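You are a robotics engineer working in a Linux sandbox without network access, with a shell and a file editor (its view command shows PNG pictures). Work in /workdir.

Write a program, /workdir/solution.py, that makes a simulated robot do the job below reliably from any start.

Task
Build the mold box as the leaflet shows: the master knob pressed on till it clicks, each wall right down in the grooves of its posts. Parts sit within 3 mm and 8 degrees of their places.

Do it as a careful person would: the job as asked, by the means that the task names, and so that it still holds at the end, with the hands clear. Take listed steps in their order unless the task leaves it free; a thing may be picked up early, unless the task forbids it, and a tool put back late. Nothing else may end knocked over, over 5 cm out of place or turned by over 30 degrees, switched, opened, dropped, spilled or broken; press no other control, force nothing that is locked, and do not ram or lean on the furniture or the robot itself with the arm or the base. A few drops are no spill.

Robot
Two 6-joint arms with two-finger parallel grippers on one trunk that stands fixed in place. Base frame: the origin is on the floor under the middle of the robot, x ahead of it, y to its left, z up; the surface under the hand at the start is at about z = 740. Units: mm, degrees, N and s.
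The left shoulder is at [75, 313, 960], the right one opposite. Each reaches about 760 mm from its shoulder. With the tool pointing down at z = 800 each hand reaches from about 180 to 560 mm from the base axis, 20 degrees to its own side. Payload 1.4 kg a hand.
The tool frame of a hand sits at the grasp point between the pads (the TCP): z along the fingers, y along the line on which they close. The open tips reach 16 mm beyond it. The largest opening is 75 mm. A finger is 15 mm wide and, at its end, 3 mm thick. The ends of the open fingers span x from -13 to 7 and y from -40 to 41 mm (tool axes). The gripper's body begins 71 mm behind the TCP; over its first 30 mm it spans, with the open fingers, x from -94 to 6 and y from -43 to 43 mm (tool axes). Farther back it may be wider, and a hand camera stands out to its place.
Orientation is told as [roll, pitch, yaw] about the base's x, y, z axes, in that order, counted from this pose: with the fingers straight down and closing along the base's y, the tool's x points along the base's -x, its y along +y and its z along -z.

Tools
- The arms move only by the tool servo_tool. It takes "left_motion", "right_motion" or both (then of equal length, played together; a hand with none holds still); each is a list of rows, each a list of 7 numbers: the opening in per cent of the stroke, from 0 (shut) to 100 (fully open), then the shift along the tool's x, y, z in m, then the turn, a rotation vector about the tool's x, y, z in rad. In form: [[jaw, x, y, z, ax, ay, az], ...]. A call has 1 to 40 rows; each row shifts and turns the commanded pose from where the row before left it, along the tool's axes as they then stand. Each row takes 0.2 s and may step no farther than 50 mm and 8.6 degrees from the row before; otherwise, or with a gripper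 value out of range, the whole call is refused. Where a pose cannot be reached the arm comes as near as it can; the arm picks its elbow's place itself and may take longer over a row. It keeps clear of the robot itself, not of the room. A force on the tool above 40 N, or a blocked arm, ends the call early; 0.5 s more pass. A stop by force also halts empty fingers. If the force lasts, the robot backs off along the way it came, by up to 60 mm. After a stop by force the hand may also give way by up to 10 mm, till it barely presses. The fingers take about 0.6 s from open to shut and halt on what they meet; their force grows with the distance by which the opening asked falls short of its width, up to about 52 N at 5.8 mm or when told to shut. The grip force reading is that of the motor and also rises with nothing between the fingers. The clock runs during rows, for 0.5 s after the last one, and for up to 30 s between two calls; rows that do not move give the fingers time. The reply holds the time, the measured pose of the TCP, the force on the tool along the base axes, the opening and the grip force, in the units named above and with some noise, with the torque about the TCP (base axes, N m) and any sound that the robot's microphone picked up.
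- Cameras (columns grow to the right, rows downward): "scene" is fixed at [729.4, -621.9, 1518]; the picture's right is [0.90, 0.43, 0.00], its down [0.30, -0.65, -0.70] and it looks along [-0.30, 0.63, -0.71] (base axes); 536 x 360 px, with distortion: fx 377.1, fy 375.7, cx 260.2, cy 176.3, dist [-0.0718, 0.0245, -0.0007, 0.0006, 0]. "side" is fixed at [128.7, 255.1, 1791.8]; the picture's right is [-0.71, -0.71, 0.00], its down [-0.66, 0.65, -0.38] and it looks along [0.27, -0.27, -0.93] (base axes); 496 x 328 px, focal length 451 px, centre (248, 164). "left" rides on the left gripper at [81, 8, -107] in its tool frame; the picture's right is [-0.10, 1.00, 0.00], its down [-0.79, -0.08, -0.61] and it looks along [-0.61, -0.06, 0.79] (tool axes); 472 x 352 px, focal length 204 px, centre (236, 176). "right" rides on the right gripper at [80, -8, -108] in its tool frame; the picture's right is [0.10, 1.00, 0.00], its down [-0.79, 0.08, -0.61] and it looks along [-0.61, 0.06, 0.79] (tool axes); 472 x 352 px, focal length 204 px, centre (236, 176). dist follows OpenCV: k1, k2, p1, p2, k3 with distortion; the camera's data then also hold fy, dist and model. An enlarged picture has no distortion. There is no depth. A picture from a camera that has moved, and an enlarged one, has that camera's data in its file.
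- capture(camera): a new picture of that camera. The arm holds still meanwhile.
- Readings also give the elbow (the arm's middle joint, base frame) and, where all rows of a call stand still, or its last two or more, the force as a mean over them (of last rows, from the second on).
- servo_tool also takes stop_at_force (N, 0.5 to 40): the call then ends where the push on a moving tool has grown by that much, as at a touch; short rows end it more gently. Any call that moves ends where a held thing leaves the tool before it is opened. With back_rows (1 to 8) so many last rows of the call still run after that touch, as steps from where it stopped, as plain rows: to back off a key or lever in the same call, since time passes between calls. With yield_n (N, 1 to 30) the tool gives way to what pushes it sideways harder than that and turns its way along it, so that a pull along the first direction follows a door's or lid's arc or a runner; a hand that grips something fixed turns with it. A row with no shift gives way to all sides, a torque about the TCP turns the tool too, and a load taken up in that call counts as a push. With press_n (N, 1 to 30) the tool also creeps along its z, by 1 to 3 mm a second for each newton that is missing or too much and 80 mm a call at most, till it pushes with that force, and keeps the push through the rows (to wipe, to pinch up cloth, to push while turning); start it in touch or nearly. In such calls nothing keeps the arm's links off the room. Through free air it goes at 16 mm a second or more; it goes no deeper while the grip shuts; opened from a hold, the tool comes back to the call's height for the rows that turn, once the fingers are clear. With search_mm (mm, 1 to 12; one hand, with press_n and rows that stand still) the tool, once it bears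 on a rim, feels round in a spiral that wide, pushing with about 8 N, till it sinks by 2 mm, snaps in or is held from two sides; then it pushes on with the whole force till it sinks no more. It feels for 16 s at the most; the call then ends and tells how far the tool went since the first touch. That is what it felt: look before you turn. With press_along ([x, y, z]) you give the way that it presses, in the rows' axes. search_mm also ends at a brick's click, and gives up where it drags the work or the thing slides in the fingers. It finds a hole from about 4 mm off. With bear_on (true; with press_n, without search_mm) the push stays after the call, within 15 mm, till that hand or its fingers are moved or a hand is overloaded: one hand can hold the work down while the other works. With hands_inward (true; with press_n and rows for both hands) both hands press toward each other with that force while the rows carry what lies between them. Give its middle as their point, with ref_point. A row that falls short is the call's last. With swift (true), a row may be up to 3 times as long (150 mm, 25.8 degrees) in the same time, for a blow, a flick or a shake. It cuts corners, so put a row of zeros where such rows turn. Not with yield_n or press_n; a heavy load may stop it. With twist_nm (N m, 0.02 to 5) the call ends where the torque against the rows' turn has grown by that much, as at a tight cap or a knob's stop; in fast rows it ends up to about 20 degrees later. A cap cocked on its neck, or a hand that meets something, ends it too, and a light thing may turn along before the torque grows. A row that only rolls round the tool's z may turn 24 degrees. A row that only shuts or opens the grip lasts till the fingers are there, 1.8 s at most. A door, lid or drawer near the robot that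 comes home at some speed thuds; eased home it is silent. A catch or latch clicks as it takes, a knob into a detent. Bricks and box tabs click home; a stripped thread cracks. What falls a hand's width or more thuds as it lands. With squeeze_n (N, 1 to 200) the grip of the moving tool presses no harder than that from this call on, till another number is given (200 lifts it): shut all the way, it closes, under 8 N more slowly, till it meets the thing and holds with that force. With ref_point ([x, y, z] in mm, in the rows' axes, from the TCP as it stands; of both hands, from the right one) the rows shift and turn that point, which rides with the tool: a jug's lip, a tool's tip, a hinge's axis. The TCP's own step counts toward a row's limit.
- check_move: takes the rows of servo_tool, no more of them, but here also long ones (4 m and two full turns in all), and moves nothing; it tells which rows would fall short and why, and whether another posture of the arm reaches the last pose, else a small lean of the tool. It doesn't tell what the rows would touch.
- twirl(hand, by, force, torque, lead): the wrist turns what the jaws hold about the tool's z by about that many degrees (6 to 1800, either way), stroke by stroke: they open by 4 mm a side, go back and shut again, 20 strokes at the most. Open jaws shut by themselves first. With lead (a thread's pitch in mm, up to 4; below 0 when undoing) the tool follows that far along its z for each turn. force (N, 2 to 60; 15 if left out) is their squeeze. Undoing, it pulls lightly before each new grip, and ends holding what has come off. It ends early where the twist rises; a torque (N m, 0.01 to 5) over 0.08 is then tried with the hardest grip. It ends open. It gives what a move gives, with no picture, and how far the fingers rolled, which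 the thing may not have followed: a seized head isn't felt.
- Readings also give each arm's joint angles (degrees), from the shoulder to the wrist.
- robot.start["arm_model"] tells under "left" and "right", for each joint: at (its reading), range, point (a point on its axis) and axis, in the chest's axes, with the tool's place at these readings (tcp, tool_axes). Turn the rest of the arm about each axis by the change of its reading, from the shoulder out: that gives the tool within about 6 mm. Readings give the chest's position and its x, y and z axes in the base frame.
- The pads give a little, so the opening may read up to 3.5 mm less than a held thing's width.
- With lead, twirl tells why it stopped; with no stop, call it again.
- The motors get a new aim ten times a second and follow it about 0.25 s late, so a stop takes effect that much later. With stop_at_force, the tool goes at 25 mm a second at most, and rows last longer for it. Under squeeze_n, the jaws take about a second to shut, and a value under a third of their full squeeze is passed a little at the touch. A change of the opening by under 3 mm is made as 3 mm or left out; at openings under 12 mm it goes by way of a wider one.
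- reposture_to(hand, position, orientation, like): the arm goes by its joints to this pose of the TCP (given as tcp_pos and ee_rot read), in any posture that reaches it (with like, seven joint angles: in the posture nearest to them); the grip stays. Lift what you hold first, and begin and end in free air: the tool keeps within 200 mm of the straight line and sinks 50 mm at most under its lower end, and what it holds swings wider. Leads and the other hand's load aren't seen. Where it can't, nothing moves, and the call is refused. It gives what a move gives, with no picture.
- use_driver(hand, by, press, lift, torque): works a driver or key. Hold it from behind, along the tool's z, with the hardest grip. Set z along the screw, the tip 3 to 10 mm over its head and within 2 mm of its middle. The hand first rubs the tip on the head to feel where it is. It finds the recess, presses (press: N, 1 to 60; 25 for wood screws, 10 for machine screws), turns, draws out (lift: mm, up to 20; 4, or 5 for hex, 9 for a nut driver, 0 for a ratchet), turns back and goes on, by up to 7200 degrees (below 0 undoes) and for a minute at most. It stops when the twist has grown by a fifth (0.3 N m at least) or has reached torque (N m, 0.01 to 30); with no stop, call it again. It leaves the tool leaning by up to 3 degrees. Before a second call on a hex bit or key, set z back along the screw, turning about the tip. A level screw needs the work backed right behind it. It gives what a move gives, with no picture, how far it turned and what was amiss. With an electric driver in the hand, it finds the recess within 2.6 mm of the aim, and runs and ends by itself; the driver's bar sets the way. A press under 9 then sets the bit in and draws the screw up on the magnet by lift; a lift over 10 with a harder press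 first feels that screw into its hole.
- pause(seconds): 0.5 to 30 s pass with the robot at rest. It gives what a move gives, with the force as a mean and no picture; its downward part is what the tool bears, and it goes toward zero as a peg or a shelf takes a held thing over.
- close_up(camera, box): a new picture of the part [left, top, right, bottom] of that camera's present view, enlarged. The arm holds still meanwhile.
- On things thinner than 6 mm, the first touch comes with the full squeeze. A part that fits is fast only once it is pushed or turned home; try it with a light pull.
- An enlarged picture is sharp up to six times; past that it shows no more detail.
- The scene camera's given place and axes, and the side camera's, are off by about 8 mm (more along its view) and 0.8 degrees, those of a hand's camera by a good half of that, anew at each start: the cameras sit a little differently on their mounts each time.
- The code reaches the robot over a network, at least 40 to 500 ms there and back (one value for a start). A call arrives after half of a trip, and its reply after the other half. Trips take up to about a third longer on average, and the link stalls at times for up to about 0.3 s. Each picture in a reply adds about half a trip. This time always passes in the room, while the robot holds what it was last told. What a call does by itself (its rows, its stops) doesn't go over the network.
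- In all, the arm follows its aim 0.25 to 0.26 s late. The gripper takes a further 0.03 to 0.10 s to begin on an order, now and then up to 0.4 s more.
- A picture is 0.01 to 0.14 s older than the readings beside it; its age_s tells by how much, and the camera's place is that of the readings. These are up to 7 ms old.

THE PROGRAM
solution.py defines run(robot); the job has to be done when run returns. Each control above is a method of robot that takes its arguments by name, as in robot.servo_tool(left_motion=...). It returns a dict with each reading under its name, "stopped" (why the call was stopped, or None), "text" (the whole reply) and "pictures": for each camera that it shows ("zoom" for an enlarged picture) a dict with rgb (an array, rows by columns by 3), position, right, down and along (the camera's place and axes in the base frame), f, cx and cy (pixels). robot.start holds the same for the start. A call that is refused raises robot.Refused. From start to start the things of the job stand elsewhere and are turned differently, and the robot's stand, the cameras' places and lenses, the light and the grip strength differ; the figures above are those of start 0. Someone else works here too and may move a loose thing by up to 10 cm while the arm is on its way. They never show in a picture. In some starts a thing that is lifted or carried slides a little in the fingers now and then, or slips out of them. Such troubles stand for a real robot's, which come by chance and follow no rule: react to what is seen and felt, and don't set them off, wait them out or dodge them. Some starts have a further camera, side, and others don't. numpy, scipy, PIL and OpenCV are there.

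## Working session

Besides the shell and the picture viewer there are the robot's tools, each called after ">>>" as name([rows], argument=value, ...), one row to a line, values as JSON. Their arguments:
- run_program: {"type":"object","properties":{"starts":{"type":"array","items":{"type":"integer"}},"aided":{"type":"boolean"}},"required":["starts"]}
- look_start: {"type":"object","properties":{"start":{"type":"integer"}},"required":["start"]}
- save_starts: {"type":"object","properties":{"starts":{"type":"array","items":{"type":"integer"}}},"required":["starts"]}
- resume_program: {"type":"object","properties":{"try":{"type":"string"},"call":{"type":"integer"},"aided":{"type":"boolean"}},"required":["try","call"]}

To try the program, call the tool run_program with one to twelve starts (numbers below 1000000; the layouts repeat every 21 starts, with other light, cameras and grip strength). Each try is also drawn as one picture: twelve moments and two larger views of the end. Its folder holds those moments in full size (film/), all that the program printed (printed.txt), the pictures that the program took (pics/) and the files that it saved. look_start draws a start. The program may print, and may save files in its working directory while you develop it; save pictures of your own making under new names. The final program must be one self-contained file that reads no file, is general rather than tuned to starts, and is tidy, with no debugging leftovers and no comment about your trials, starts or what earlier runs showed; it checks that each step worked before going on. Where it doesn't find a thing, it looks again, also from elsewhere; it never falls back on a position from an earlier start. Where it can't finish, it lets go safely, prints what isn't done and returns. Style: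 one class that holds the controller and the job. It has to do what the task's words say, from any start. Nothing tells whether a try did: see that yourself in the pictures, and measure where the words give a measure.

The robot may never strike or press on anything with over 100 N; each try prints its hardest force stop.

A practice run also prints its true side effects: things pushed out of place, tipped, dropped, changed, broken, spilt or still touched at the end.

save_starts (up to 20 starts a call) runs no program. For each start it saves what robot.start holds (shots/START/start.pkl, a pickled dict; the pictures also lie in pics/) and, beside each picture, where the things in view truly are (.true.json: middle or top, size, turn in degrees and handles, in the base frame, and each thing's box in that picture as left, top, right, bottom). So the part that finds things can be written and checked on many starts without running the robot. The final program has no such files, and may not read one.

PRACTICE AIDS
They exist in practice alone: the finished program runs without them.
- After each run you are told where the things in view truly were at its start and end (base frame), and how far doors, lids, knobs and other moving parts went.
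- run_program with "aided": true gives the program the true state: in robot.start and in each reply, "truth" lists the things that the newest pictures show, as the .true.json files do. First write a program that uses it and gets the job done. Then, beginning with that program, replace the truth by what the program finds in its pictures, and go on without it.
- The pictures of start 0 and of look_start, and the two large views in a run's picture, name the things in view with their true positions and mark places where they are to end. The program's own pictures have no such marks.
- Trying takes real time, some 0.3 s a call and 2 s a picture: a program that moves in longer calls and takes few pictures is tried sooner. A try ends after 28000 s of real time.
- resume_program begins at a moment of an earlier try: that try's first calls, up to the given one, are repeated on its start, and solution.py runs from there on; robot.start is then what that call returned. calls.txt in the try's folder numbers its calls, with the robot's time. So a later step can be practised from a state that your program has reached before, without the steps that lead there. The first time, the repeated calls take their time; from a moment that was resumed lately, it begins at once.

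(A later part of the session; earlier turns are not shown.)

```bash
cd /workdir && ls && wc -l src/*.py tools/*.py && cat tools/devtail.py && cat tools/build.py
```

```text
exp
pics
runs
shots
solution.py
src
start0
tmp
tools
  179 src/a_geom.py
   59 src/b_arm.py
  230 src/c_vision.py
  186 src/d_models.py
  221 src/e_control.py
  149 src/f_see.py
   97 src/g_map.py
   94 src/h_plan.py
   47 src/i_hand.py
   85 src/j_pick.py
  158 src/k_place.py
   41 src/z_run.py
   13 tools/build.py
   21 tools/common.py
   21 tools/dev.py
   70 tools/devtail.py
    7 tools/ed.py
   16 tools/jl.py
   35 tools/kin0.py
   15 tools/mont.py
   32 tools/replay.py
   13 tools/rp.py
   11 tools/showp.py
 1800 total


import pickle as _pickle, traceback as _traceback, time as _time
np.set_printoptions(precision=2, suppress=True, linewidth=220)
STORE = {}; _LOG = []; _CALLS = []; _SHOWN = []; REPLAY = False
def log(*a, level=0):
    _LOG.append(f"{level} [{len(_CALLS)}] " + " ".join(str(np.round(x, 2)) if isinstance(x, float) else str(x) for x in a))
def show(name, view, shape, fit, screens=NOTHING):
    log("fit", name, round(float(fit.support), 2), fit.count, level=2)
    if REPLAY: _SHOWN.append((len(_CALLS), name, view, shape, fit, screens))
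class _Recorder:
    def __init__(s, robot):
        s._r = robot; s.start = robot.start; s.Refused = robot.Refused
    def __getattr__(s, name):
        def call(**kw):
            try: r = getattr(s._r, name)(**kw)
            except s.Refused as e:
                _CALLS.append((name, kw, str(e))); raise
            _CALLS.append((name, kw, r)); return r
        return call
_real_run = run
def run(robot):
    t0 = _time.process_time()
    try: _real_run(_Recorder(robot))
    except Exception:
        log(_traceback.format_exc()); print("EXC", _traceback.format_exc()[-160:])
    log("cpu", _time.process_time() - t0)
    if not REPLAY:
        _pickle.dump((dict(robot.start), _CALLS), open("calls.pkl", "wb"))
        _pickle.dump({k: (tuple(tuple(x) if isinstance(x, View) else x for x in v) if isinstance(v, tuple) else v) for k, v in STORE.items()}, open("store.pkl", "wb"))
        open("log.txt", "w").write("\n".join(_LOG) + "\n")

def remarks(reply):
    return [l for l in reply["text"].splitlines() if not l.startswith(("left_", "right_", "time", "chest", "left joints", "right joints", "stops so far"))]

MARKS = {}; RESUME = globals().get("RESUME")
_KINDS = {k.name: k for k in globals().values() if isinstance(k, Kind)}
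def _pack(x, things):
    if isinstance(x, Kind): return ("@kind", x.name)
    if isinstance(x, Thing):
        if not any(x is t for t in things): things.append(x)
        return ("@thing", [x is t for t in things].index(True))
    if isinstance(x, View): return ("@view", x.tones.shape, x.pose, x.f, x.centre)
    if isinstance(x, SimpleNamespace): return ("@ns", _pack(vars(x), things))
    if isinstance(x, dict): return ("@dict", [(_pack(k, things), _pack(v, things)) for k, v in x.items()])
    if isinstance(x, (list, tuple, set)): return ("@" + type(x).__name__, [_pack(v, things) for v in x])
    return x
def _unpack(x, things):
    if not isinstance(x, tuple): return x
    if x[0] == "@kind": return _KINDS[x[1]]
    if x[0] == "@thing": return things[x[1]]
    if x[0] == "@view": return View(np.zeros(x[1], np.float32), *x[2:])
    if x[0] == "@ns": return SimpleNamespace(**_unpack(x[1], things))
    if x[0] == "@dict": return {_unpack(k, things): _unpack(v, things) for k, v in x[1]}
    return {"@list": list, "@tuple": tuple, "@set": set}[x[0]](_unpack(v, things) for v in x[1])
def checkpoint(job):
    things = []; state = _pack({k: v for k, v in vars(job).items() if k not in ("robot", "reply")}, things)
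    bodies = []
    while len(bodies) < len(things): bodies.append(_pack(vars(things[len(bodies)]), things))
    at = len(_CALLS) + (RESUME[0] if RESUME else 0)
    MARKS[at] = _pickle.dumps((state, bodies, {k: v for k, v in job.reply.items() if k != "pictures"})); log("checkpoint", at)
    if not REPLAY: _pickle.dump(MARKS, open("marks.pkl", "wb"))
def restore(job, robot, blob):
    state, bodies, reply = _pickle.loads(blob)
    things = [Thing.__new__(Thing) for _ in bodies]
    for t, b in zip(things, bodies): vars(t).update(_unpack(b, things))
    vars(job).update(_unpack(state, things)); job.robot, job.reply = robot, reply
if RESUME:
    import base64 as _b64, zlib as _zlib
    MoldBox.__init__ = lambda self, robot: restore(self, robot, _zlib.decompress(_b64.b64decode(RESUME[1])))
import sys,glob
final='final' in sys.argv
extra=[a for a in sys.argv[1:] if a.endswith('.py')]
t=''.join(open(n).read() for n in sorted(glob.glob('/workdir/src/[a-z]_*.py')))
if final: t=''.join(l for l in t.splitlines(True) if not l.rstrip().endswith('# DBG'))
else:
    for a in sys.argv[1:]:
        if a.startswith('resume='):
            import pickle,base64,zlib
            run,call=a[7:].split(':'); d=sorted(glob.glob(f'/workdir/runs/{run}*'))[-1]
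            t+=f"\nRESUME = ({call}, {base64.b64encode(zlib.compress(pickle.load(open(d+'/marks.pkl','rb'))[int(call)]))!r})\n"
    t+=''.join('\n'+open(e).read() for e in extra)+open('/workdir/tools/devtail.py').read()
open('/workdir/solution.py','w').write(t); compile(t,'solution.py','exec'); print(len(t.splitlines()),'lines')
```

```bash
cd /workdir && cat src/a_geom.py src/b_arm.py src/d_models.py
```

```text
from collections import namedtuple
from dataclasses import dataclass
from itertools import product
from types import SimpleNamespace

import cv2
import numpy as np
from scipy.optimize import linear_sum_assignment
from scipy.spatial import ConvexHull
from scipy.spatial.transform import Rotation

# ---------------------------------------------------------------------------
# Rigid motions. A pose is a 4 x 4 matrix; lengths are in mm.
# ---------------------------------------------------------------------------

UP = np.array([0.0, 0.0, 1.0])
TOOL_DOWN = np.diag([-1.0, 1.0, -1.0])


def rotation(vector):
    return cv2.Rodrigues(np.asarray(vector, float))[0]


def rotation_vector(matrix):
    return Rotation.from_matrix(matrix).as_rotvec()


def pose_of(position=(0, 0, 0), matrix=None):
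    pose = np.eye(4)
    pose[:3, 3] = position
    if matrix is not None:
        pose[:3, :3] = matrix
    return pose


def upright(position, yaw=0.0):
    return pose_of(position, rotation(UP * np.radians(yaw)))


def inverse(pose):
    return pose_of(-pose[:3, :3].T @ pose[:3, 3], pose[:3, :3].T)


def apply(pose, points):
    return np.asarray(points, float) @ pose[:3, :3].T + pose[:3, 3]


def shifted(pose, shift):
    return pose_of(pose[:3, 3] + shift, pose[:3, :3])


def nudged(pose, step):
    """The pose shifted by step[:3] and turned about its own origin by step[3:]."""
    return pose_of(pose[:3, 3] + step[:3], rotation(step[3:]) @ pose[:3, :3])


def difference(pose, origin):
    """The step that nudges origin into pose."""
    turn = rotation_vector(pose[:3, :3] @ origin[:3, :3].T)
    return np.r_[pose[:3, 3] - origin[:3, 3], turn]


def gap(pose, other):
    """How far two poses are apart, in mm and in degrees."""
    step = difference(pose, other)
    return np.linalg.norm(step[:3]), np.degrees(np.linalg.norm(step[3:]))


def yaw_of(pose):
    return np.degrees(np.arctan2(pose[1, 0], pose[0, 0]))


def lean_of(pose):
    return np.degrees(np.arccos(np.clip(pose[2, 2], -1, 1)))


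def wrapped(angle, period=360.0):
    return (angle + period / 2) % period - period / 2


def tool_axes(yaw, tilt):
    """Fingers down, turned by yaw, and with their tips swung forward by tilt."""
    return rotation(UP * np.radians(yaw)) @ rotation([0, -np.radians(tilt), 0]) @ TOOL_DOWN


# ---------------------------------------------------------------------------
# Shapes. An edge is its two ends and the normals of its two faces; a solid is
# a convex body given by its planes.
# ---------------------------------------------------------------------------

Shape = namedtuple("Shape", "edges solids")
PLANES = 14


def solid(points):
    planes = np.unique(np.round(ConvexHull(points).equations, 4), axis=0)
    return np.vstack([planes, np.tile([0, 0, 0, -1e3], (PLANES - len(planes), 1))])[None]


def rectangle(x0, x1, y0, y1):
    return np.array([[x0, y0], [x1, y0], [x1, y1], [x0, y1]], float)


def square(half):
    return rectangle(-half, half, -half, half)


def circle(radius, count):
    angles = (np.arange(count) + 0.5) * 2 * np.pi / count
    return radius * np.c_[np.cos(angles), np.sin(angles)]


def ring(outline, z):
    return np.c_[outline, np.full(len(outline), float(z))]


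def loft_edges(rings):
    """The edges of a body skinned over rings that run anticlockwise, bottom first."""
    rings = np.array(rings)
    ahead = np.roll(rings, -1, axis=1)
    sides = np.cross(ahead[:-1] - rings[:-1], rings[1:] - rings[:-1])
    sides /= np.linalg.norm(sides, axis=2, keepdims=True)
    cap = np.broadcast_to(UP, sides[:1].shape)
    faces = np.concatenate([-cap, sides, cap])
    level = np.stack([rings, ahead, faces[:-1], faces[1:]], axis=2)
    rising = np.stack([rings[:-1], rings[1:], sides, np.roll(sides, 1, axis=1)], axis=2)
    return np.concatenate([level.reshape(-1, 4, 3), rising.reshape(-1, 4, 3)])


def loft(*rings):
    return Shape(loft_edges(rings), solid(np.vstack(rings)))


def box(x0, x1, y0, y1, z0, z1):
    outline = rectangle(x0, x1, y0, y1)
    return loft(ring(outline, z0), ring(outline, z1))


def lathe(*profile):
    """A round body from (radius, z) pairs, bottom first."""
    edges = loft_edges([ring(circle(radius, 32), z) for radius, z in profile])
    core = [ring(circle(radius - 0.1, 12), z) for radius, z in (profile[0], profile[-1])]
    return Shape(edges, solid(np.vstack(core)))


def joined(shapes):
    shapes = list(shapes)
    return Shape(np.concatenate([np.zeros((0, 4, 3))] + [s.edges for s in shapes]),
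                 np.concatenate([np.zeros((0, PLANES, 4))] + [s.solids for s in shapes]))


def placed(shape, pose):
    edges = shape.edges @ pose[:3, :3].T
    edges[:, :2] += pose[:3, 3]
    normals = shape.solids[..., :3] @ pose[:3, :3].T
    offsets = shape.solids[..., 3] - normals @ pose[:3, 3]
    return Shape(edges, np.concatenate([normals, offsets[..., None]], axis=2))


def hidden(points, eye, solids):
    """Which of the points lie in or behind one of the solids, seen from eye."""
    covered = np.zeros(len(points), bool)
    for planes in solids:
        start = planes[:, :3] @ eye + planes[:, 3] + 0.05
        rate = (points - eye) @ planes[:, :3].T + 1e-12
        crossing = -start / rate
        enters = np.where(rate < 0, crossing, 0).max(axis=1)
        leaves = np.where(rate > 0, crossing, 1).min(axis=1)
        covered |= np.maximum(enters, 0) < np.minimum(leaves, 1)
    return covered


def clearances(points, solids):
    """For each point, a lower bound on its distance from the nearest of the solids."""
    heights = solids[..., :3] @ points.T + solids[..., 3:]
    return heights.max(axis=1).min(axis=0)


NOTHING = joined([])

# ---------------------------------------------------------------------------
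# An arm. Its six angles turn about z, y, y, y, x and z of its root, and are
# zero with the upper arm upright and the fingers straight down.
# ---------------------------------------------------------------------------

JOINT_AXES = np.eye(3)[[2, 1, 1, 1, 0, 2]]
JOINT_POINTS = np.array([[0, 0, 0], [20, 0, 0], [20, 0, 264], [265, 0, 324],
                         [265, 0, 250], [265, 0, 250]], float)
TOOL_AT_ZERO = pose_of((221, 0, 83.7), TOOL_DOWN)
WRIST_IN_TOOL = apply(inverse(TOOL_AT_ZERO), JOINT_POINTS[5])
JOINT_LIMITS = np.radians([[-140, -87, -68, -177, -87, -117], [140, 117, 84, -3, 87, 117]])
LINK_WEIGHTS = np.array([12.0, 10.0, 13.0])


def forward(root, angles):
    """The tool's pose, and a point on each joint's axis with its direction."""
    pose, points, axes = root, [], []
    for point, axis, angle in zip(JOINT_POINTS, JOINT_AXES, angles):
        points.append(apply(pose, point))
        axes.append(pose[:3, :3] @ axis)
        turn = rotation(axis * angle)
        pose = pose @ pose_of(point - turn @ point, turn)
    return pose @ TOOL_AT_ZERO, np.array(points), np.array(axes)


def backward(root, poses):
    """The angles for each of the tool poses; out of reach, the arm is stretched."""
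    local = inverse(root) @ poses
    wrist = local[..., :3, :3] @ WRIST_IN_TOOL + local[..., :3, 3]
    swing = np.arctan2(wrist[..., 1], wrist[..., 0])
    cos, sin = np.cos(swing)[..., None], np.sin(swing)[..., None]
    x, y, z = np.moveaxis(local[..., :3, :3] @ TOOL_DOWN, -2, 0)
    x, y = cos * x + sin * y, cos * y - sin * x
    pitch = np.arctan2(x[..., 2], z[..., 2])
    roll = np.arcsin(np.clip(-y[..., 2], -1, 1))
    spin = np.arctan2(y[..., 0], y[..., 1])
    upper, fore, drop = np.diff(JOINT_POINTS[1:5], axis=0)
    out = np.hypot(wrist[..., 0], wrist[..., 1]) - JOINT_POINTS[1, 0] - drop[2] * np.sin(pitch)
    high = wrist[..., 2] - drop[2] * np.cos(pitch)
    a, b = np.linalg.norm(upper), np.linalg.norm(fore)
    bend = np.arccos(np.clip((out ** 2 + high ** 2 - a * a - b * b) / (2 * a * b), -1, 1))
    shoulder = np.arctan2(out, high) - np.arctan2(b * np.sin(bend), a + b * np.cos(bend))
    elbow = bend - np.arctan2(fore[0], fore[2])
    return np.stack([swing, shoulder, elbow, pitch - shoulder - elbow, roll, spin], axis=-1)


def leeway(angles):
    """How far, in degrees, the joints are from the nearest of their limits."""
    return np.degrees(np.minimum(angles - JOINT_LIMITS[0], JOINT_LIMITS[1] - angles).min(axis=-1))


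def gravity_torques(root, angles):
    """Roughly what the links' weight puts on each joint, in N m."""
    tool, points, axes = forward(root, angles)
    middles = (points[1:4] + np.array([points[2], points[3], tool[:3, 3]])) / 2
    torques = np.cross(middles[None] - points[:, None], -UP) * LINK_WEIGHTS[:, None] / 1000
    carried = np.arange(3) >= np.minimum(np.arange(6) - 1, 2)[:, None]
    return np.einsum("jl,jlk,jk->j", carried, torques, axes)

# ---------------------------------------------------------------------------
# The things of the job and the hand. A thing's origin is the middle of its
# foot; the plate's is the middle of its top.
# ---------------------------------------------------------------------------

TABLE = 740.0
PLATE_HEIGHT = 11.8
PEG_X, PEG_Y, PEG_HEIGHT, PIN_HEIGHT = 40.0, 52.0, 16.5, 10.5
POST_HEIGHT = 50.0
SLOT_FLOOR, HOLDER_HEIGHT = 4.0, 16.0


@dataclass(eq=False)
class Kind:
    name: str
    shape: Shape
    colour: str
    low: np.ndarray
    high: np.ndarray
    outlines: list
    probes: tuple


def kind_of(name, shape, colour, size, bottom=0.0, lit_part=None, probes=None):
    """A kind of thing.

    In the shade its colour may show on the lit part alone. The probes are
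    points that have its colour, and points around it that do not.
    """
    half = np.array(size) / 2
    middle = UP * (bottom + half[2])
    if probes is None:
        grid = np.array(list(product((-1, -0.5, 0, 0.5, 1), repeat=3)))
        core = middle + 0.6 * half * np.array(list(product((-1, 0, 1), repeat=3)))
        probes = (core[clearances(core, shape.solids) < 0],
                  middle + grid[(np.abs(grid) == 1).sum(axis=1) >= 2] * (1.05 * half + 8))
    return Kind(name, shape, colour, middle - half, middle + half,
                [shape, lit_part] if lit_part else [shape], probes)


def plate_shape():
    peg = loft(ring(square(3.5), 0), ring(square(3.5), PEG_HEIGHT - 1.8),
               ring(square(2.3), PEG_HEIGHT))
    pin = lathe((3.7, 0), (3.7, PIN_HEIGHT - 1.5), (2.6, PIN_HEIGHT))
    tabs = [box(-12, 12, y, y + 22, 1.2 - PLATE_HEIGHT, 5 - PLATE_HEIGHT) for y in (74, -96)]
    pegs = [placed(peg, pose_of((x, y, 0))) for x in (PEG_X, -PEG_X) for y in (PEG_Y, -PEG_Y)]
    return joined([box(-62, 62, -74, 74, 1.2 - PLATE_HEIGHT, 0), pin] + tabs + pegs)


def post_shape(half=11.0, groove=2.5, back=6.5):
    """A post has grooves in its +x and +y faces."""
    outline = np.array([[-half, -half], [half, -half], [half, -groove], [back, -groove],
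                        [back, groove], [half, groove], [half, half], [groove, half],
                        [groove, back], [-groove, back], [-groove, half], [-half, half]])
    pieces = [(-half, back, -half, back), (-half, half, -half, -groove),
              (-half, -groove, -half, half), (groove, half, groove, half)]
    return Shape(loft_edges([ring(outline, 0), ring(outline, POST_HEIGHT)]),
                 joined(box(*piece, 0, POST_HEIGHT) for piece in pieces).solids)


def wall_shape(half):
    """A wall tapers towards its lower and its upper edge."""
    full, edge = rectangle(-half, half, -2, 2), rectangle(2 - half, half - 2, -0.9, 0.9)
    return loft(ring(edge, 0), ring(full, 3), ring(full, 47), ring(edge, 50))


def knob_shape():
    """The knob's head has eight flats, the first of them towards +x."""
    corners = np.radians(np.add.outer(np.arange(0, 360, 45), [-16.8, 16.8]).ravel())
    outline = 20.9 * np.c_[np.cos(corners), np.sin(corners)]
    head = Shape(loft_edges([ring(outline, 11.5), ring(outline, 25.3)]),
                 lathe((20.2, 11.5), (20.2, 25.3)).solids)
    rings = [ring(circle(20.1 * np.cos(angle), 32), 25.3 + 3 * np.sin(angle))
             for angle in np.radians([0, 20, 35, 50, 65, 84])]
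    dome = Shape(loft_edges(rings)[32:], solid(np.vstack([ring(circle(19, 12), 25.3), 28.3 * UP])))
    return joined([lathe((11.5, 0), (11.5, 11.5)), head, dome])


def leaflet_kind(half=210.0, depth=96.5, ridge=38.0, top=265.0):
    """The leaflet faces -x and leans back; it is known by its foot."""
    shape = loft(ring(rectangle(-depth, depth, -half, half), 0),
                 ring(rectangle(ridge, ridge + 1, -half, half), top))
    along = np.linspace(12 - half, half - 12, 9)
    face = [(z * (depth + ridge) / top - depth, y, z) for y in along for z in (12, 30)]
    table = [(-depth - 15, y, 0) for y in along]
    table += [(x - depth, y, 0) for x in (5, 15, 25, 35) for y in (half + 30, -half - 30)]
    return kind_of("leaflet", shape, "white", (2 * depth, 2 * half, top),
                   probes=(np.array(face), np.array(table)))


PLATE = kind_of("plate", plate_shape(), "white", (124, 148, PLATE_HEIGHT), -PLATE_HEIGHT,
                lit_part=box(-62, 62, -74, 74, -0.2, 0))
LEAFLET = leaflet_kind()
HOLDER = kind_of("holder", box(-56, 56, -82, 82, 0, HOLDER_HEIGHT), "wood",
                 (112, 164, HOLDER_HEIGHT))
KNOB = kind_of("knob", knob_shape(), "red", (41, 41, 30))
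POST = kind_of("post", post_shape(), "blue", (22, 22, POST_HEIGHT))
LONG_WALL = kind_of("long wall", wall_shape(45), "green", (90, 4, 50))
SHORT_WALL = kind_of("short wall", wall_shape(33), "green", (66, 4, 50))
WALLS = (LONG_WALL, SHORT_WALL)
SLOTS = ((-66, LONG_WALL), (-22, SHORT_WALL), (22, LONG_WALL), (66, SHORT_WALL))

# The places on the plate, in the order of building: the poses that will do, and how high
# over the plate a part's foot first meets what it goes onto or into.
Site = namedtuple("Site", "kind poses entry")


def site(kind, x, y, yaws, entry):
    return Site(kind, np.array([upright((x, y, 0), yaw) for yaw in yaws]), entry)


STEPS = (
    [site(KNOB, 0, 0, range(0, 360, 30), PIN_HEIGHT - 1.5)],
    [site(POST, PEG_X, -PEG_Y, [90], PEG_HEIGHT), site(POST, PEG_X, PEG_Y, [180], PEG_HEIGHT)],
    [site(POST, -PEG_X, -PEG_Y, [0], PEG_HEIGHT), site(POST, -PEG_X, PEG_Y, [270], PEG_HEIGHT)],
    [site(LONG_WALL, PEG_X, 0, [90, 270], POST_HEIGHT)],
    [site(LONG_WALL, -PEG_X, 0, [90, 270], POST_HEIGHT)],
    [site(SHORT_WALL, 0, y, [0, 180], POST_HEIGHT) for y in (PEG_Y, -PEG_Y)],
)

# A grasp is the tool's pose on a part, the part's width there, and what speaks against it.
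Grasps = namedtuple("Grasps", "poses widths drawbacks")


def grasps_of(width, yaws, spots, tilts=range(-20, 66, 5)):
    """Each spot is the TCP's distance back from the part's middle, its height and a drawback."""
    rows = [(upright((0, 0, 0), yaw) @ pose_of((-back, 0, z), tool_axes(0, tilt)), width, drawback)
            for yaw, (back, z, drawback), tilt in product(yaws, spots, tilts)]
    return Grasps(*map(np.array, zip(*rows)))


WALL_SPOTS = ((0, 38, 0.0), (10, 38, 0.3), (-10, 38, 0.5), (20, 40, 1.0), (0, 46, 2.0), (12, 47, 2.5))
GRASPS = {
    KNOB: grasps_of(40.5, range(0, 360, 15), ((2, 21, 0.0), (8, 25, 1.0)), range(10, 56, 5)),
    POST: grasps_of(22.0, range(0, 360, 90), ((0, 38, 0.0), (7, 44, 1.0), (10, 50, 3.0))),
    LONG_WALL: grasps_of(4.0, (0, 180), WALL_SPOTS),
    SHORT_WALL: grasps_of(4.0, (0, 180), WALL_SPOTS),
}

FULL_OPENING = 75.0
FINGER_RINGS = ((-68, -94, 4.0, 27.0), (-45, -60.8, 3.07, 19.6), (-6.7, -24.2, 0.08, 4.75),
                (16, -6.6, 0.0, 1.87))


def finger_rings(opening, side):
    """A finger's cross-sections from its root to its tip, in the tool's frame."""
    return [ring(rectangle(back, 7, *sorted(side * (opening / 2 + np.array([inner, outer])))), z)
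            for z, back, inner, outer in FINGER_RINGS]


def hand_shape(opening):
    """The gripper; only the fingers' ends are known well enough to have edges."""
    fingers = [finger_rings(opening, side) for side in (1, -1)]
    edges = np.concatenate([loft_edges(rings[1:]) for rings in fingers])
    pieces = [loft(*rings[at:at + 2]) for rings in fingers for at in range(3)]
    return Shape(edges[edges[:, :2, 2].max(axis=1) > -40],
                 joined(pieces + [box(-94, 9, -50, 50, -170, -62)]).solids)


HAND = kind_of("hand", joined([box(-94, 9, -62, 62, -240, -62), box(-60, 9, -45, 45, -62, 16),
                               box(9, 102, -28, 28, -135, -92)]), "dark", (204, 124, 256), -240,
               probes=())
LINK = kind_of("link", box(-55, 55, -55, 55, -40, 300), "dark", (110, 110, 340), -40, probes=())


def lattice(low, high, step):
    """Points on the faces of a box."""
    axes = [np.linspace(a, b, int(np.ceil((b - a) / step)) + 1) for a, b in zip(low, high)]
    points = np.array(list(product(*axes)))
    return points[((points == low) | (points == high)).any(axis=1)]


def hand_points(opening):
    """Points over the fingers, and over the rest of the hand with its camera."""
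    fingers = []
    for side in (1, -1):
        rings = np.array(finger_rings(opening, side))
        for first, last, count in zip(rings[:-1], rings[1:], (2, 5, 5)):
            for section in np.linspace(first, last, count + 1)[1:]:
                across = int(np.ptp(section[:, 0]) / 10) + 2
                fingers += [np.linspace(section[0], section[1], across),
                            np.linspace(section[3], section[2], across)]
    body = [lattice((-94, -62, -105), (9, 62, -68), 22), lattice((-85, -42, -210), (0, 42, -125), 45),
            lattice((62, -28, -135), (102, 28, -92), 22), lattice((15, -8, -125), (60, 8, -100), 25)]
    return np.vstack(fingers), np.vstack(body)
```

```bash
cd /workdir && cat src/c_vision.py src/e_control.py
```

```text
# ---------------------------------------------------------------------------
# Pictures: colours, projecting, and fitting a shape's edges to them.
# ---------------------------------------------------------------------------

View = namedtuple("View", "tones pose f centre")
Fit = namedtuple("Fit", "pose information support count")


def camera_pose(picture):
    axes = np.c_[picture["right"], picture["down"], picture["along"]]
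    return pose_of(picture["position"], Rotation.from_matrix(axes).as_matrix())


def view_of(picture, pose, grey):
    """A picture with its camera's pose, smoothed and scaled so that grey reads 100."""
    tones = cv2.GaussianBlur(picture["rgb"].astype(np.float32), (0, 0), 0.7)
    centre = np.array([picture["cx"], picture["cy"]]) - 0.5
    return View(tones * np.float32(100 / grey), pose, picture["f"], centre)


def tint_of(view, colour):
    """From 0 to 1, how well each pixel has the colour."""
    red, green, blue = np.moveaxis(view.tones / (view.tones.sum(2, keepdims=True) + 30), 2, 0)
    if colour == "blue":
        level = (blue - red - 0.08) / 0.16
    elif colour == "red":
        level = (red - green - 0.17) / 0.12
    elif colour == "wood":
        level = np.minimum((green - blue - 0.03) / 0.06, (0.27 - red + green) / 0.06)
    elif colour == "green":
        level = (green - red - 0.01) / 0.04
    elif colour == "white":
        level = (view.tones.min(axis=2) - 125) / 50
    else:
        level = (110 - view.tones.mean(axis=2)) / 90
    return np.clip(level, 0, 1)


def project(view, points):
    local = apply(inverse(view.pose), points)
    return view.f * local[..., :2] / np.maximum(local[..., 2:], 1e-3) + view.centre


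def in_frame(view, pixels, border=0.0):
    size = np.array(view.tones.shape[1::-1]) - 1
    return ((pixels >= border) & (pixels <= size - border)).all(axis=-1)


def sample(image, pixels):
    flat = pixels.reshape(len(pixels), -1, 2).astype(np.float32)
    values = [cv2.remap(image, flat[first:first + 30000], None, cv2.INTER_LINEAR,
                        borderMode=cv2.BORDER_REPLICATE) for first in range(0, len(flat), 30000)]
    return np.concatenate(values).reshape(pixels.shape[:-1] + image.shape[2:])


def edge_points(view, shape, screens, spacing=5.0):
    """Points on the visible creases and outlines of a shape.

    Returns the points, their pixels, the edges' normals in the picture (on an
    outline they point away from the shape) and which points are on an outline.
    """
    eye = view.pose[:3, 3]
    first, last, one, two = shape.edges.transpose(1, 0, 2)
    front_one, front_two = (np.sum(face * (eye - first), axis=1) > 0 for face in (one, two))
    outline = front_one != front_two
    crease = front_one & front_two & (np.sum(one * two, axis=1) < 0.5)
    ahead = np.minimum((first - eye) @ view.pose[:3, 2], (last - eye) @ view.pose[:3, 2]) > 15
    run = project(view, last) - project(view, first)
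    length = np.linalg.norm(run, axis=1)
    counts = np.clip(np.round(length / spacing), 1, 120).astype(int)
    counts *= (outline | crease) & ahead & (length > 0.7)
    edge = np.repeat(np.arange(len(counts)), counts)
    share = (np.arange(len(edge)) - (np.cumsum(counts) - counts)[edge] + 0.5) / counts[edge]
    points = first[edge] + share[:, None] * (last - first)[edge]
    pixels = project(view, points)
    keep = in_frame(view, pixels, 4)
    keep[keep] = ~hidden(points[keep], eye, np.concatenate([shape.solids, screens.solids]))
    edge, points, pixels = edge[keep], points[keep], pixels[keep]
    normals = run[edge][:, ::-1] * [1, -1] / length[edge, None]
    outward = project(view, points + 0.1 * (one + two)[edge]) - pixels
    normals *= np.where(np.sum(outward * normals, axis=1) < 0, -1, 1)[:, None]
    return points, pixels, normals, outline[edge]


def edge_offsets(image, pixels, normals, span):
    """For each pixel, how far along its normal the likeliest edge lies, and how clear it is.

    In an image of tones any step in colour is an edge; in a tint, only a fall.
    """
    steps = np.arange(-np.ceil(span) - 2, np.ceil(span) + 2.1, 0.5)
    tangents = normals[:, ::-1] * [1, -1]
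    line = pixels[:, None] + steps[:, None] * normals[:, None]
    profile = sum(sample(image, line + side * tangents[:, None]) for side in range(-2, 3)) / 5
    if image.ndim == 3:
        slope = np.linalg.norm(profile[:, 2:] - profile[:, :-2], axis=2)
        contrast = slope[:, 1:-1] / (profile[:, 2:-2].mean(axis=2) + 30)
    else:
        slope = np.maximum(profile[:, :-2] - profile[:, 2:], 0)
        contrast = slope[:, 1:-1] / 2
    before, here, after = slope[:, :-2], slope[:, 1:-1], slope[:, 2:]
    peak = (here >= before) & (here > after) & (contrast > 0.03)
    places = steps[2:-2]
    merit = peak * np.sqrt(np.minimum(contrast, 0.4)) * np.exp(-(places / span) ** 2)
    rows, best = np.arange(len(pixels)), merit.argmax(axis=1)
    a, b, c = before[rows, best], here[rows, best], after[rows, best]
    offsets = places[best] + 0.25 * (a - c) / np.minimum(a - 2 * b + c, -1e-6)
    clear = np.where(merit[rows, best] > 0, np.minimum(contrast[rows, best] / 0.1, 1), 0)
    return np.where(clear > 0, offsets, span), clear


def edge_rates(view, points, normals, origin):
    """How fast each edge point moves along its normal, in pixels, as its shape is nudged."""
    local = apply(inverse(view.pose), points)
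    depth = local[:, 2:]
    along = -np.sum(normals * local[:, :2], axis=1, keepdims=True) / depth
    rates = (np.c_[normals, along] * view.f / depth) @ view.pose[:3, :3].T
    return np.c_[rates, np.cross(points - origin, rates)]


def fit_shape(views, shape, pose, belief, screens=NOTHING, spans=(5, 3, 2, 1.5), colour=None):
    """The pose at which the shape's edges lie on those in the views.

    belief is the expected pose with its information matrix, screens are things
    that may stand in front of the shape, and spans are how many pixels each
    round searches. With a colour, only the outline of that tint is fitted.
    """
    images = [tint_of(view, colour) if colour else view.tones for view in views]
    fit = Fit(pose, np.zeros((6, 6)), 0.0, 0)
    for span in spans:
        found = []
        for view, image in zip(views, images):
            points, pixels, normals, outline = edge_points(view, placed(shape, pose), screens)
            used = outline | (colour is None)
            if used.any():
                found.append((edge_rates(view, points[used], normals[used], pose[:3, 3]),
                              *edge_offsets(image, pixels[used], normals[used], span)))
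        if not found:
            return Fit(pose, np.zeros((6, 6)), 0.0, 0)
        rates, offsets, clear = map(np.concatenate, zip(*found))
        pull, step = belief[1] @ difference(belief[0], pose), np.zeros(6)
        for scale in span * np.array([1.0, 0.7, 0.5, 0.35, 0.3, 0.3]):
            misses = offsets - rates @ step
            weights = clear / (1 + (misses / scale) ** 2) ** 2 / max(1.0, span / 2) ** 2
            information = (rates.T * weights) @ rates
            step = np.linalg.solve(information + belief[1], rates.T @ (weights * offsets) + pull)
        pose = nudged(pose, step)
        agree = (np.abs(offsets - rates @ step) < max(1.0, span / 2)) & (clear > 0)
        fit = Fit(pose, information, agree.mean(), len(agree))
    return fit


def believed(pose, mm, degrees):
    """A belief that something lies at pose, give or take so much along and about each axis."""
    sigma = np.r_[np.broadcast_to(mm, 3), np.radians(np.broadcast_to(degrees, 3))]
    return pose, np.diag(sigma ** -2.0)


def slide_to_match(view, shape, pose, colour, reach, screens=NOTHING):
    """The shift across the view, of up to reach pixels, that lays a shape's outline on a tint's."""
    points, pixels, normals, outline = edge_points(view, placed(shape, pose), screens)
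    if outline.sum() < 5:
        return np.zeros(3)
    stride = max(1.0, reach / 15)
    every = max(1, outline.sum() // 80)
    pixels, normals = pixels[outline][::every], normals[outline][::every]
    soft = cv2.GaussianBlur(tint_of(view, colour), (0, 0), stride)
    steps = np.arange(-reach, reach + 0.1, stride)
    shifts = np.stack(np.meshgrid(steps, steps), axis=-1).reshape(-1, 2)
    grid, across = pixels[:, None] + shifts, 1.5 * stride * normals[:, None]
    score = (sample(soft, grid - across) - sample(soft, grid + across)).mean(axis=0)
    best = np.argmax(score * (1 - 0.15 * np.sum(shifts ** 2, axis=1) / reach ** 2))
    depth = (points.mean(axis=0) - view.pose[:3, 3]) @ view.pose[:3, 2]
    return view.pose[:3, :2] @ shifts[best] * depth / view.f


def merit_of(fit):
    return (fit.support - 0.5) * fit.count


def best_fit(view, kind, guesses, mm, degrees, screens, reach):
    """The best fit of a thing from any of the guesses, each up to reach pixels off."""
    rough = []
    for guess, shape in product(guesses, kind.outlines):
        belief = believed(guess, mm, degrees)
        pose = shifted(guess, slide_to_match(view, shape, guess, kind.colour, reach, screens))
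        rough.append((fit_shape([view], shape, pose, belief, screens, (12, 8, 5, 3), kind.colour),
                      belief))
    least = max(fit.support for fit, _ in rough) - 0.2
    return max((fit_shape([view], kind.shape, fit.pose, belief, screens, (4, 3, 2, 1.5))
                for fit, belief in rough if fit.support >= least), key=merit_of)


def sweep(view, tint, kind, places, rests, screens):
    """The likeliest pose of a thing, on one of the places and in one of the rests, with its score."""
    soft = cv2.blur(tint, (7, 7))
    best = (0.0, None)
    for rest in rests:
        core, rim = (apply(rest, points) for points in kind.probes)
        pixels = project(view, places + core.mean(axis=0))
        likely = places[in_frame(view, pixels) & (sample(soft, pixels) > 0.2)]
        likely = likely[~hidden(likely + core.mean(axis=0), view.pose[:3, 3], screens.solids)]
        if len(likely):
            inner, outer = project(view, likely[:, None] + core), project(view, likely[:, None] + rim)
            score = ((sample(tint, inner) * in_frame(view, inner)).mean(axis=1)
                     - sample(tint, outer).mean(axis=1))
            if score.max() > best[0]:
                best = (score.max(), shifted(rest, likely[score.argmax()]))
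    return best


def blank(view, tint, points):
    """Clears the tint where the body that the points span is seen."""
    if (apply(inverse(view.pose), points)[:, 2] > 10).all():
        cv2.fillConvexPoly(tint, cv2.convexHull(np.int32(np.round(project(view, points)))), 0)


def shown_share(view, kind, pose, screens):
    """How much of a thing's colour shows where it should; None if it is out of sight."""
    points = apply(pose, kind.probes[0])
    pixels = project(view, points)
    open_to_view = in_frame(view, pixels) & ~hidden(points, view.pose[:3, 3], screens.solids)
    if open_to_view.mean() < 0.5:
        return None
    return sample(tint_of(view, kind.colour), pixels[open_to_view]).mean()


def table_grid(step, far):
    x, y = np.meshgrid(np.arange(240, far, step), np.arange(-620, 620, step))
    return np.c_[x.ravel(), y.ravel(), np.full(x.size, TABLE)]


# ---------------------------------------------------------------------------
# The controller and the job.
# ---------------------------------------------------------------------------

# An arm's errors: six joint offsets, six sags per N m, and a nudge of its camera about the TCP.
ERROR_MEAN = np.r_[np.zeros(6), np.radians([0, 0, 0.2, 0.1, 0.3, 0]), np.zeros(6)]
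ERROR_SPREAD = np.r_[np.radians([2.5] * 6 + [0.01, 0.1, 0.1, 0.2, 0.3, 0.1]), [0.7] * 3,
                     np.radians([0.5] * 3)]
MODEL_SPREAD = np.r_[[0.3] * 3, np.radians([0.08] * 3)]
BACKLASH = np.radians(0.1)
DEAD_BAND = np.radians([0.2, 0.45, 0.55, 0.5, 0.27, 0.3])
STIFFNESS = np.array([80.0, 80.0, 80.0, 10.0, 10.0, 10.0])
USUAL_TORQUES = np.array([0, 9.0, 5.0, 0.5, 0, 0])

ROW_DECIMALS = 4
STAND_OFF = 50.0
PICK_SPARE, RELEASE_SPARE = 18.0, 12.0
REGRASP_COSTS = {KNOB: 3.0, POST: 3.0, LONG_WALL: 20.0, SHORT_WALL: 20.0}


@dataclass(eq=False)
class Thing:
    kind: Kind
    pose: np.ndarray
    on: "Thing"


class Setback(Exception):
    """A step did not work."""


class MoldBox:
    """Builds the mold box with two soft arms, by what their hand cameras see."""

    def __init__(self, robot):
        self.robot, self.reply = robot, robot.start
        self.arms = [self.new_arm("right", -1), self.new_arm("left", 1)]
        self.plate = None
        self.things = []
        self.sightings = []
        self.snapped = False

    def new_arm(self, name, side):
        start = self.robot.start
        chest = pose_of(start["chest position"], np.array(start["chest axes"]).T)
        x, y, _ = start["arm_model"][name]["point"][0]
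        picture = start["pictures"][name]
        arm = SimpleNamespace(name=name, side=side, root=upright(apply(chest, (x, y, 0))),
                              errors=ERROR_MEAN.copy(), lead=np.zeros(6), jaw=FULL_OPENING,
                              held=None, hold=None, grasp=None)
        arm.aim = self.reading(arm)
        arm.mount = inverse(arm.aim) @ camera_pose(picture)
        arm.grey = np.full(3, 100.0)
        arm.frame = view_of(picture, arm.mount, arm.grey)
        return arm

    # -- Where a hand is ----------------------------------------------------

    def reading(self, arm):
        """The tool's pose as the motors tell it."""
        turn = Rotation.from_euler("xyz", self.reply[arm.name + "_ee_rot"], degrees=True)
        return pose_of(self.reply[arm.name + "_tcp_pos"], turn.as_matrix() @ TOOL_DOWN)

    def opening(self, arm):
        return self.reply[arm.name + "_gripper_width"]

    def joint_errors(self, arm, angles):
        return arm.errors[:6] + arm.errors[6:12] * gravity_torques(arm.root, angles)

    def tool(self, arm, reading=None):
        """The tool's true pose at a reading, by default the latest."""
        angles = backward(arm.root, self.reading(arm) if reading is None else reading)
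        return forward(arm.root, angles + self.joint_errors(arm, angles))[0]

    def angles_for(self, arm, pose):
        """The motors' angles that put the tool at a true pose."""
        true = backward(arm.root, pose)
        return true - self.joint_errors(arm, true - arm.errors[:6])

    def reading_for(self, arm, pose):
        return forward(arm.root, self.angles_for(arm, pose))[0]

    def mount(self, arm):
        """The camera's true pose on the tool."""
        return nudged(np.eye(4), arm.errors[12:]) @ arm.mount

    def calibrate(self):
        """Fits both arms' errors and the plate's place to all sightings of the plate."""
        size = len(ERROR_MEAN)
        for _ in range(3):
            information = np.diag(np.r_[ERROR_SPREAD, ERROR_SPREAD, 100, 100, 1] ** -2.0)
            pull = information @ np.r_[np.concatenate([ERROR_MEAN - arm.errors
                                                       for arm in self.arms]), 0, 0, 0]
            for seen in self.sightings:
                arm = self.arms[seen.arm]
                tool, points, axes = forward(
                    arm.root, seen.angles + arm.errors[:6] + arm.errors[6:12] * seen.torques)
                plate = tool @ self.mount(arm) @ seen.plate
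                miss = difference(self.plate.pose, plate)
                joints = np.c_[np.cross(axes, plate[:3, 3] - points), axes].T
                own = tool[:3, :3].T
                shifts = np.c_[own, np.zeros((3, 3))].T
                turns = np.c_[np.cross(own, plate[:3, 3] - tool[:3, 3]), own].T
                rates = np.zeros((6, len(pull)))
                rates[:, seen.arm * size:][:, :size] = np.c_[joints, joints * seen.torques,
                                                             shifts, turns]
                rates[[0, 1, 5], [-3, -2, -1]] = -1
                weight = np.linalg.inv(seen.noise + np.outer(joints[:, 0], joints[:, 0])
                                       * BACKLASH ** 2)
                information += rates.T @ weight @ rates
                pull += rates.T @ weight @ miss
            step = np.linalg.solve(information, pull)
            for index, arm in enumerate(self.arms):
                arm.errors = arm.errors + step[index * size:][:size]
            self.plate.pose = nudged(self.plate.pose, np.r_[step[-3:-1], 0, 0, 0, step[-1]])

    # -- Moving -------------------------------------------------------------

    def send(self, arm, aims):
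        """Plays one row for each aim, or more where the step is long."""
        rows, ends = [], []
        for aim in aims:
            for end in self.line(arm, aim, 48.0, 8.0):
                step = inverse(arm.aim) @ end
                row = np.round(np.r_[step[:3, 3] / 1000, rotation_vector(step[:3, :3])], ROW_DECIMALS)
                rows.append([100 * arm.jaw / FULL_OPENING] + row.tolist())
                arm.aim = arm.aim @ pose_of(1000 * row[:3], rotation(row[3:]))
                ends.append(arm.aim)
        for first in range(0, len(rows), 40):
            arm.aim = ends[first:first + 40][-1]
            self.reply = self.robot.servo_tool(**{arm.name + "_motion": rows[first:first + 40]})
            self.snapped |= any(sound in self.reply["text"] for sound in ("snap", "click"))
            log("send", arm.name, len(rows), difference(self.reading(arm), arm.aim)[:3], self.reply[arm.name + "_contact_force"], self.reply["stopped"], level=1)  # DBG
            if remarks(self.reply): log("remark", remarks(self.reply))  # DBG
            if self.reply["stopped"]:
                arm.aim = self.reading(arm)
                raise Setback(f"the {arm.name} arm was {self.reply['stopped']}")

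    def line(self, arm, aim, pace=20.0, turn=5.0):
        """Aims along a straight line to an aim, at most pace mm apart."""
        step = difference(aim, arm.aim)
        count = int(max(gap(aim, arm.aim) / np.array([pace, turn]))) + 1
        return [nudged(arm.aim, step * share) for share in np.linspace(0, 1, count + 1)[1:]]

    def set_jaw(self, arm, opening):
        arm.jaw = float(np.clip(opening, 0, FULL_OPENING))
        self.send(arm, [arm.aim] * 3)

    def obstacles(self, *without):
        """The things that no hand holds, but for those named."""
        without += tuple(arm.held for arm in self.arms)
        return [(thing.kind, self.place_of(thing)) for thing in self.things if thing not in without]

    def other(self, arm):
        return self.arms[1 - self.arms.index(arm)]

    def limbs(self, arm, tool):
        """An arm's hand, forearm and upper arm as obstacles, with its tool at a pose."""
        joints = forward(arm.root, backward(arm.root, tool))[1]
        links = [pose_of(first, Rotation.align_vectors([last - first], [UP])[0].as_matrix())
                 for first, last in zip(joints[1:3], joints[2:4])]
        return [(HAND, tool)] + [(LINK, link) for link in links]

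    def place_of(self, thing):
        return self.place_of(thing.on) @ thing.pose if thing.on else thing.pose

    def clearance(self, points, poses, obstacles, enough=16.0):
        """For each pose of the points, how near they come to the table or an obstacle."""
        x, y, z = np.float32(np.swapaxes(poses[:, :3], 0, 1)) @ np.float32(ring(points, 1).T)
        nearest = np.minimum(z.min(axis=1) - TABLE, enough)
        for kind, pose in obstacles:
            corners = self.around(kind, pose, enough)
            low, high = corners.min(axis=0), corners.max(axis=0) + UP * PEG_HEIGHT * (kind is PLATE)
            close = np.nonzero((z < high[2]) & (x > low[0]) & (x < high[0])
                               & (y > low[1]) & (y < high[1]))
            local = apply(inverse(pose), np.c_[x[close], y[close], z[close]])
            np.minimum.at(nearest, close[0], clearances(local, kind.shape.solids))
        return nearest

    def route(self, arm, stops):
        """True poses and aims along a way through the stops, by the joints."""
        angles = np.array([np.clip(self.angles_for(arm, stop), *JOINT_LIMITS) for stop in stops])
        path = []
        for first, last in zip(angles[:-1], angles[1:]):
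            way = [forward(arm.root, between)[0] for between in np.linspace(first, last, 9)]
            longest = np.max([gap(*pair) for pair in zip(way[1:], way)], axis=0)
            count = int(8 * max(longest / [30.0, 6.0])) + 1
            path += list(np.linspace(first, last, count + 1)[1:])
        aims = [forward(arm.root, between)[0] for between in path]
        return np.array([self.tool(arm, aim) for aim in aims]), aims

    def travel(self, arm, goal):
        """Takes the hand, with what it holds, over everything to a pose in free air."""
        self.park(self.other(arm))
        self.fly(arm, goal)

    def fly(self, arm, goal):
        if leeway(self.angles_for(arm, goal)) < -2:
            raise Setback(f"a pose is out of the {arm.name} arm's reach")
        start = self.tool(arm, arm.aim)
        points = np.vstack(hand_points(max(arm.jaw, self.opening(arm))))
        if arm.held:
            points = np.vstack([points, apply(arm.hold, lattice(arm.held.kind.low,
                                                                arm.held.kind.high, 12))])
        obstacles = self.obstacles() + self.limbs(self.other(arm), self.tool(self.other(arm)))
        margin = min(15.0, self.clearance(points, np.array([start, goal]), obstacles).min() - 1)
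        ready = pose_of((380, 180 * arm.side, 960), tool_axes(0, 15))
        for detour, lift in product(([], [ready]), (0, 25, 50, 90, 140)):
            level = max(start[2, 3], goal[2, 3]) + lift
            high = [shifted(pose, UP * (min(level - pose[2, 3], 40 + lift))) for pose in (start, goal)]
            poses, aims = self.route(arm, [start, high[0], *detour, high[1], goal])
            if self.clearance(points, poses, obstacles).min() >= margin:
                return self.send(arm, aims + aims[-1:])
        raise Setback(f"no free way for the {arm.name} hand")

    def park(self, arm):
        aside = pose_of((280, 450 * arm.side, 980), tool_axes(0, 5))
        if gap(self.tool(arm), aside)[0] > 50:
            self.fly(arm, aside)
```

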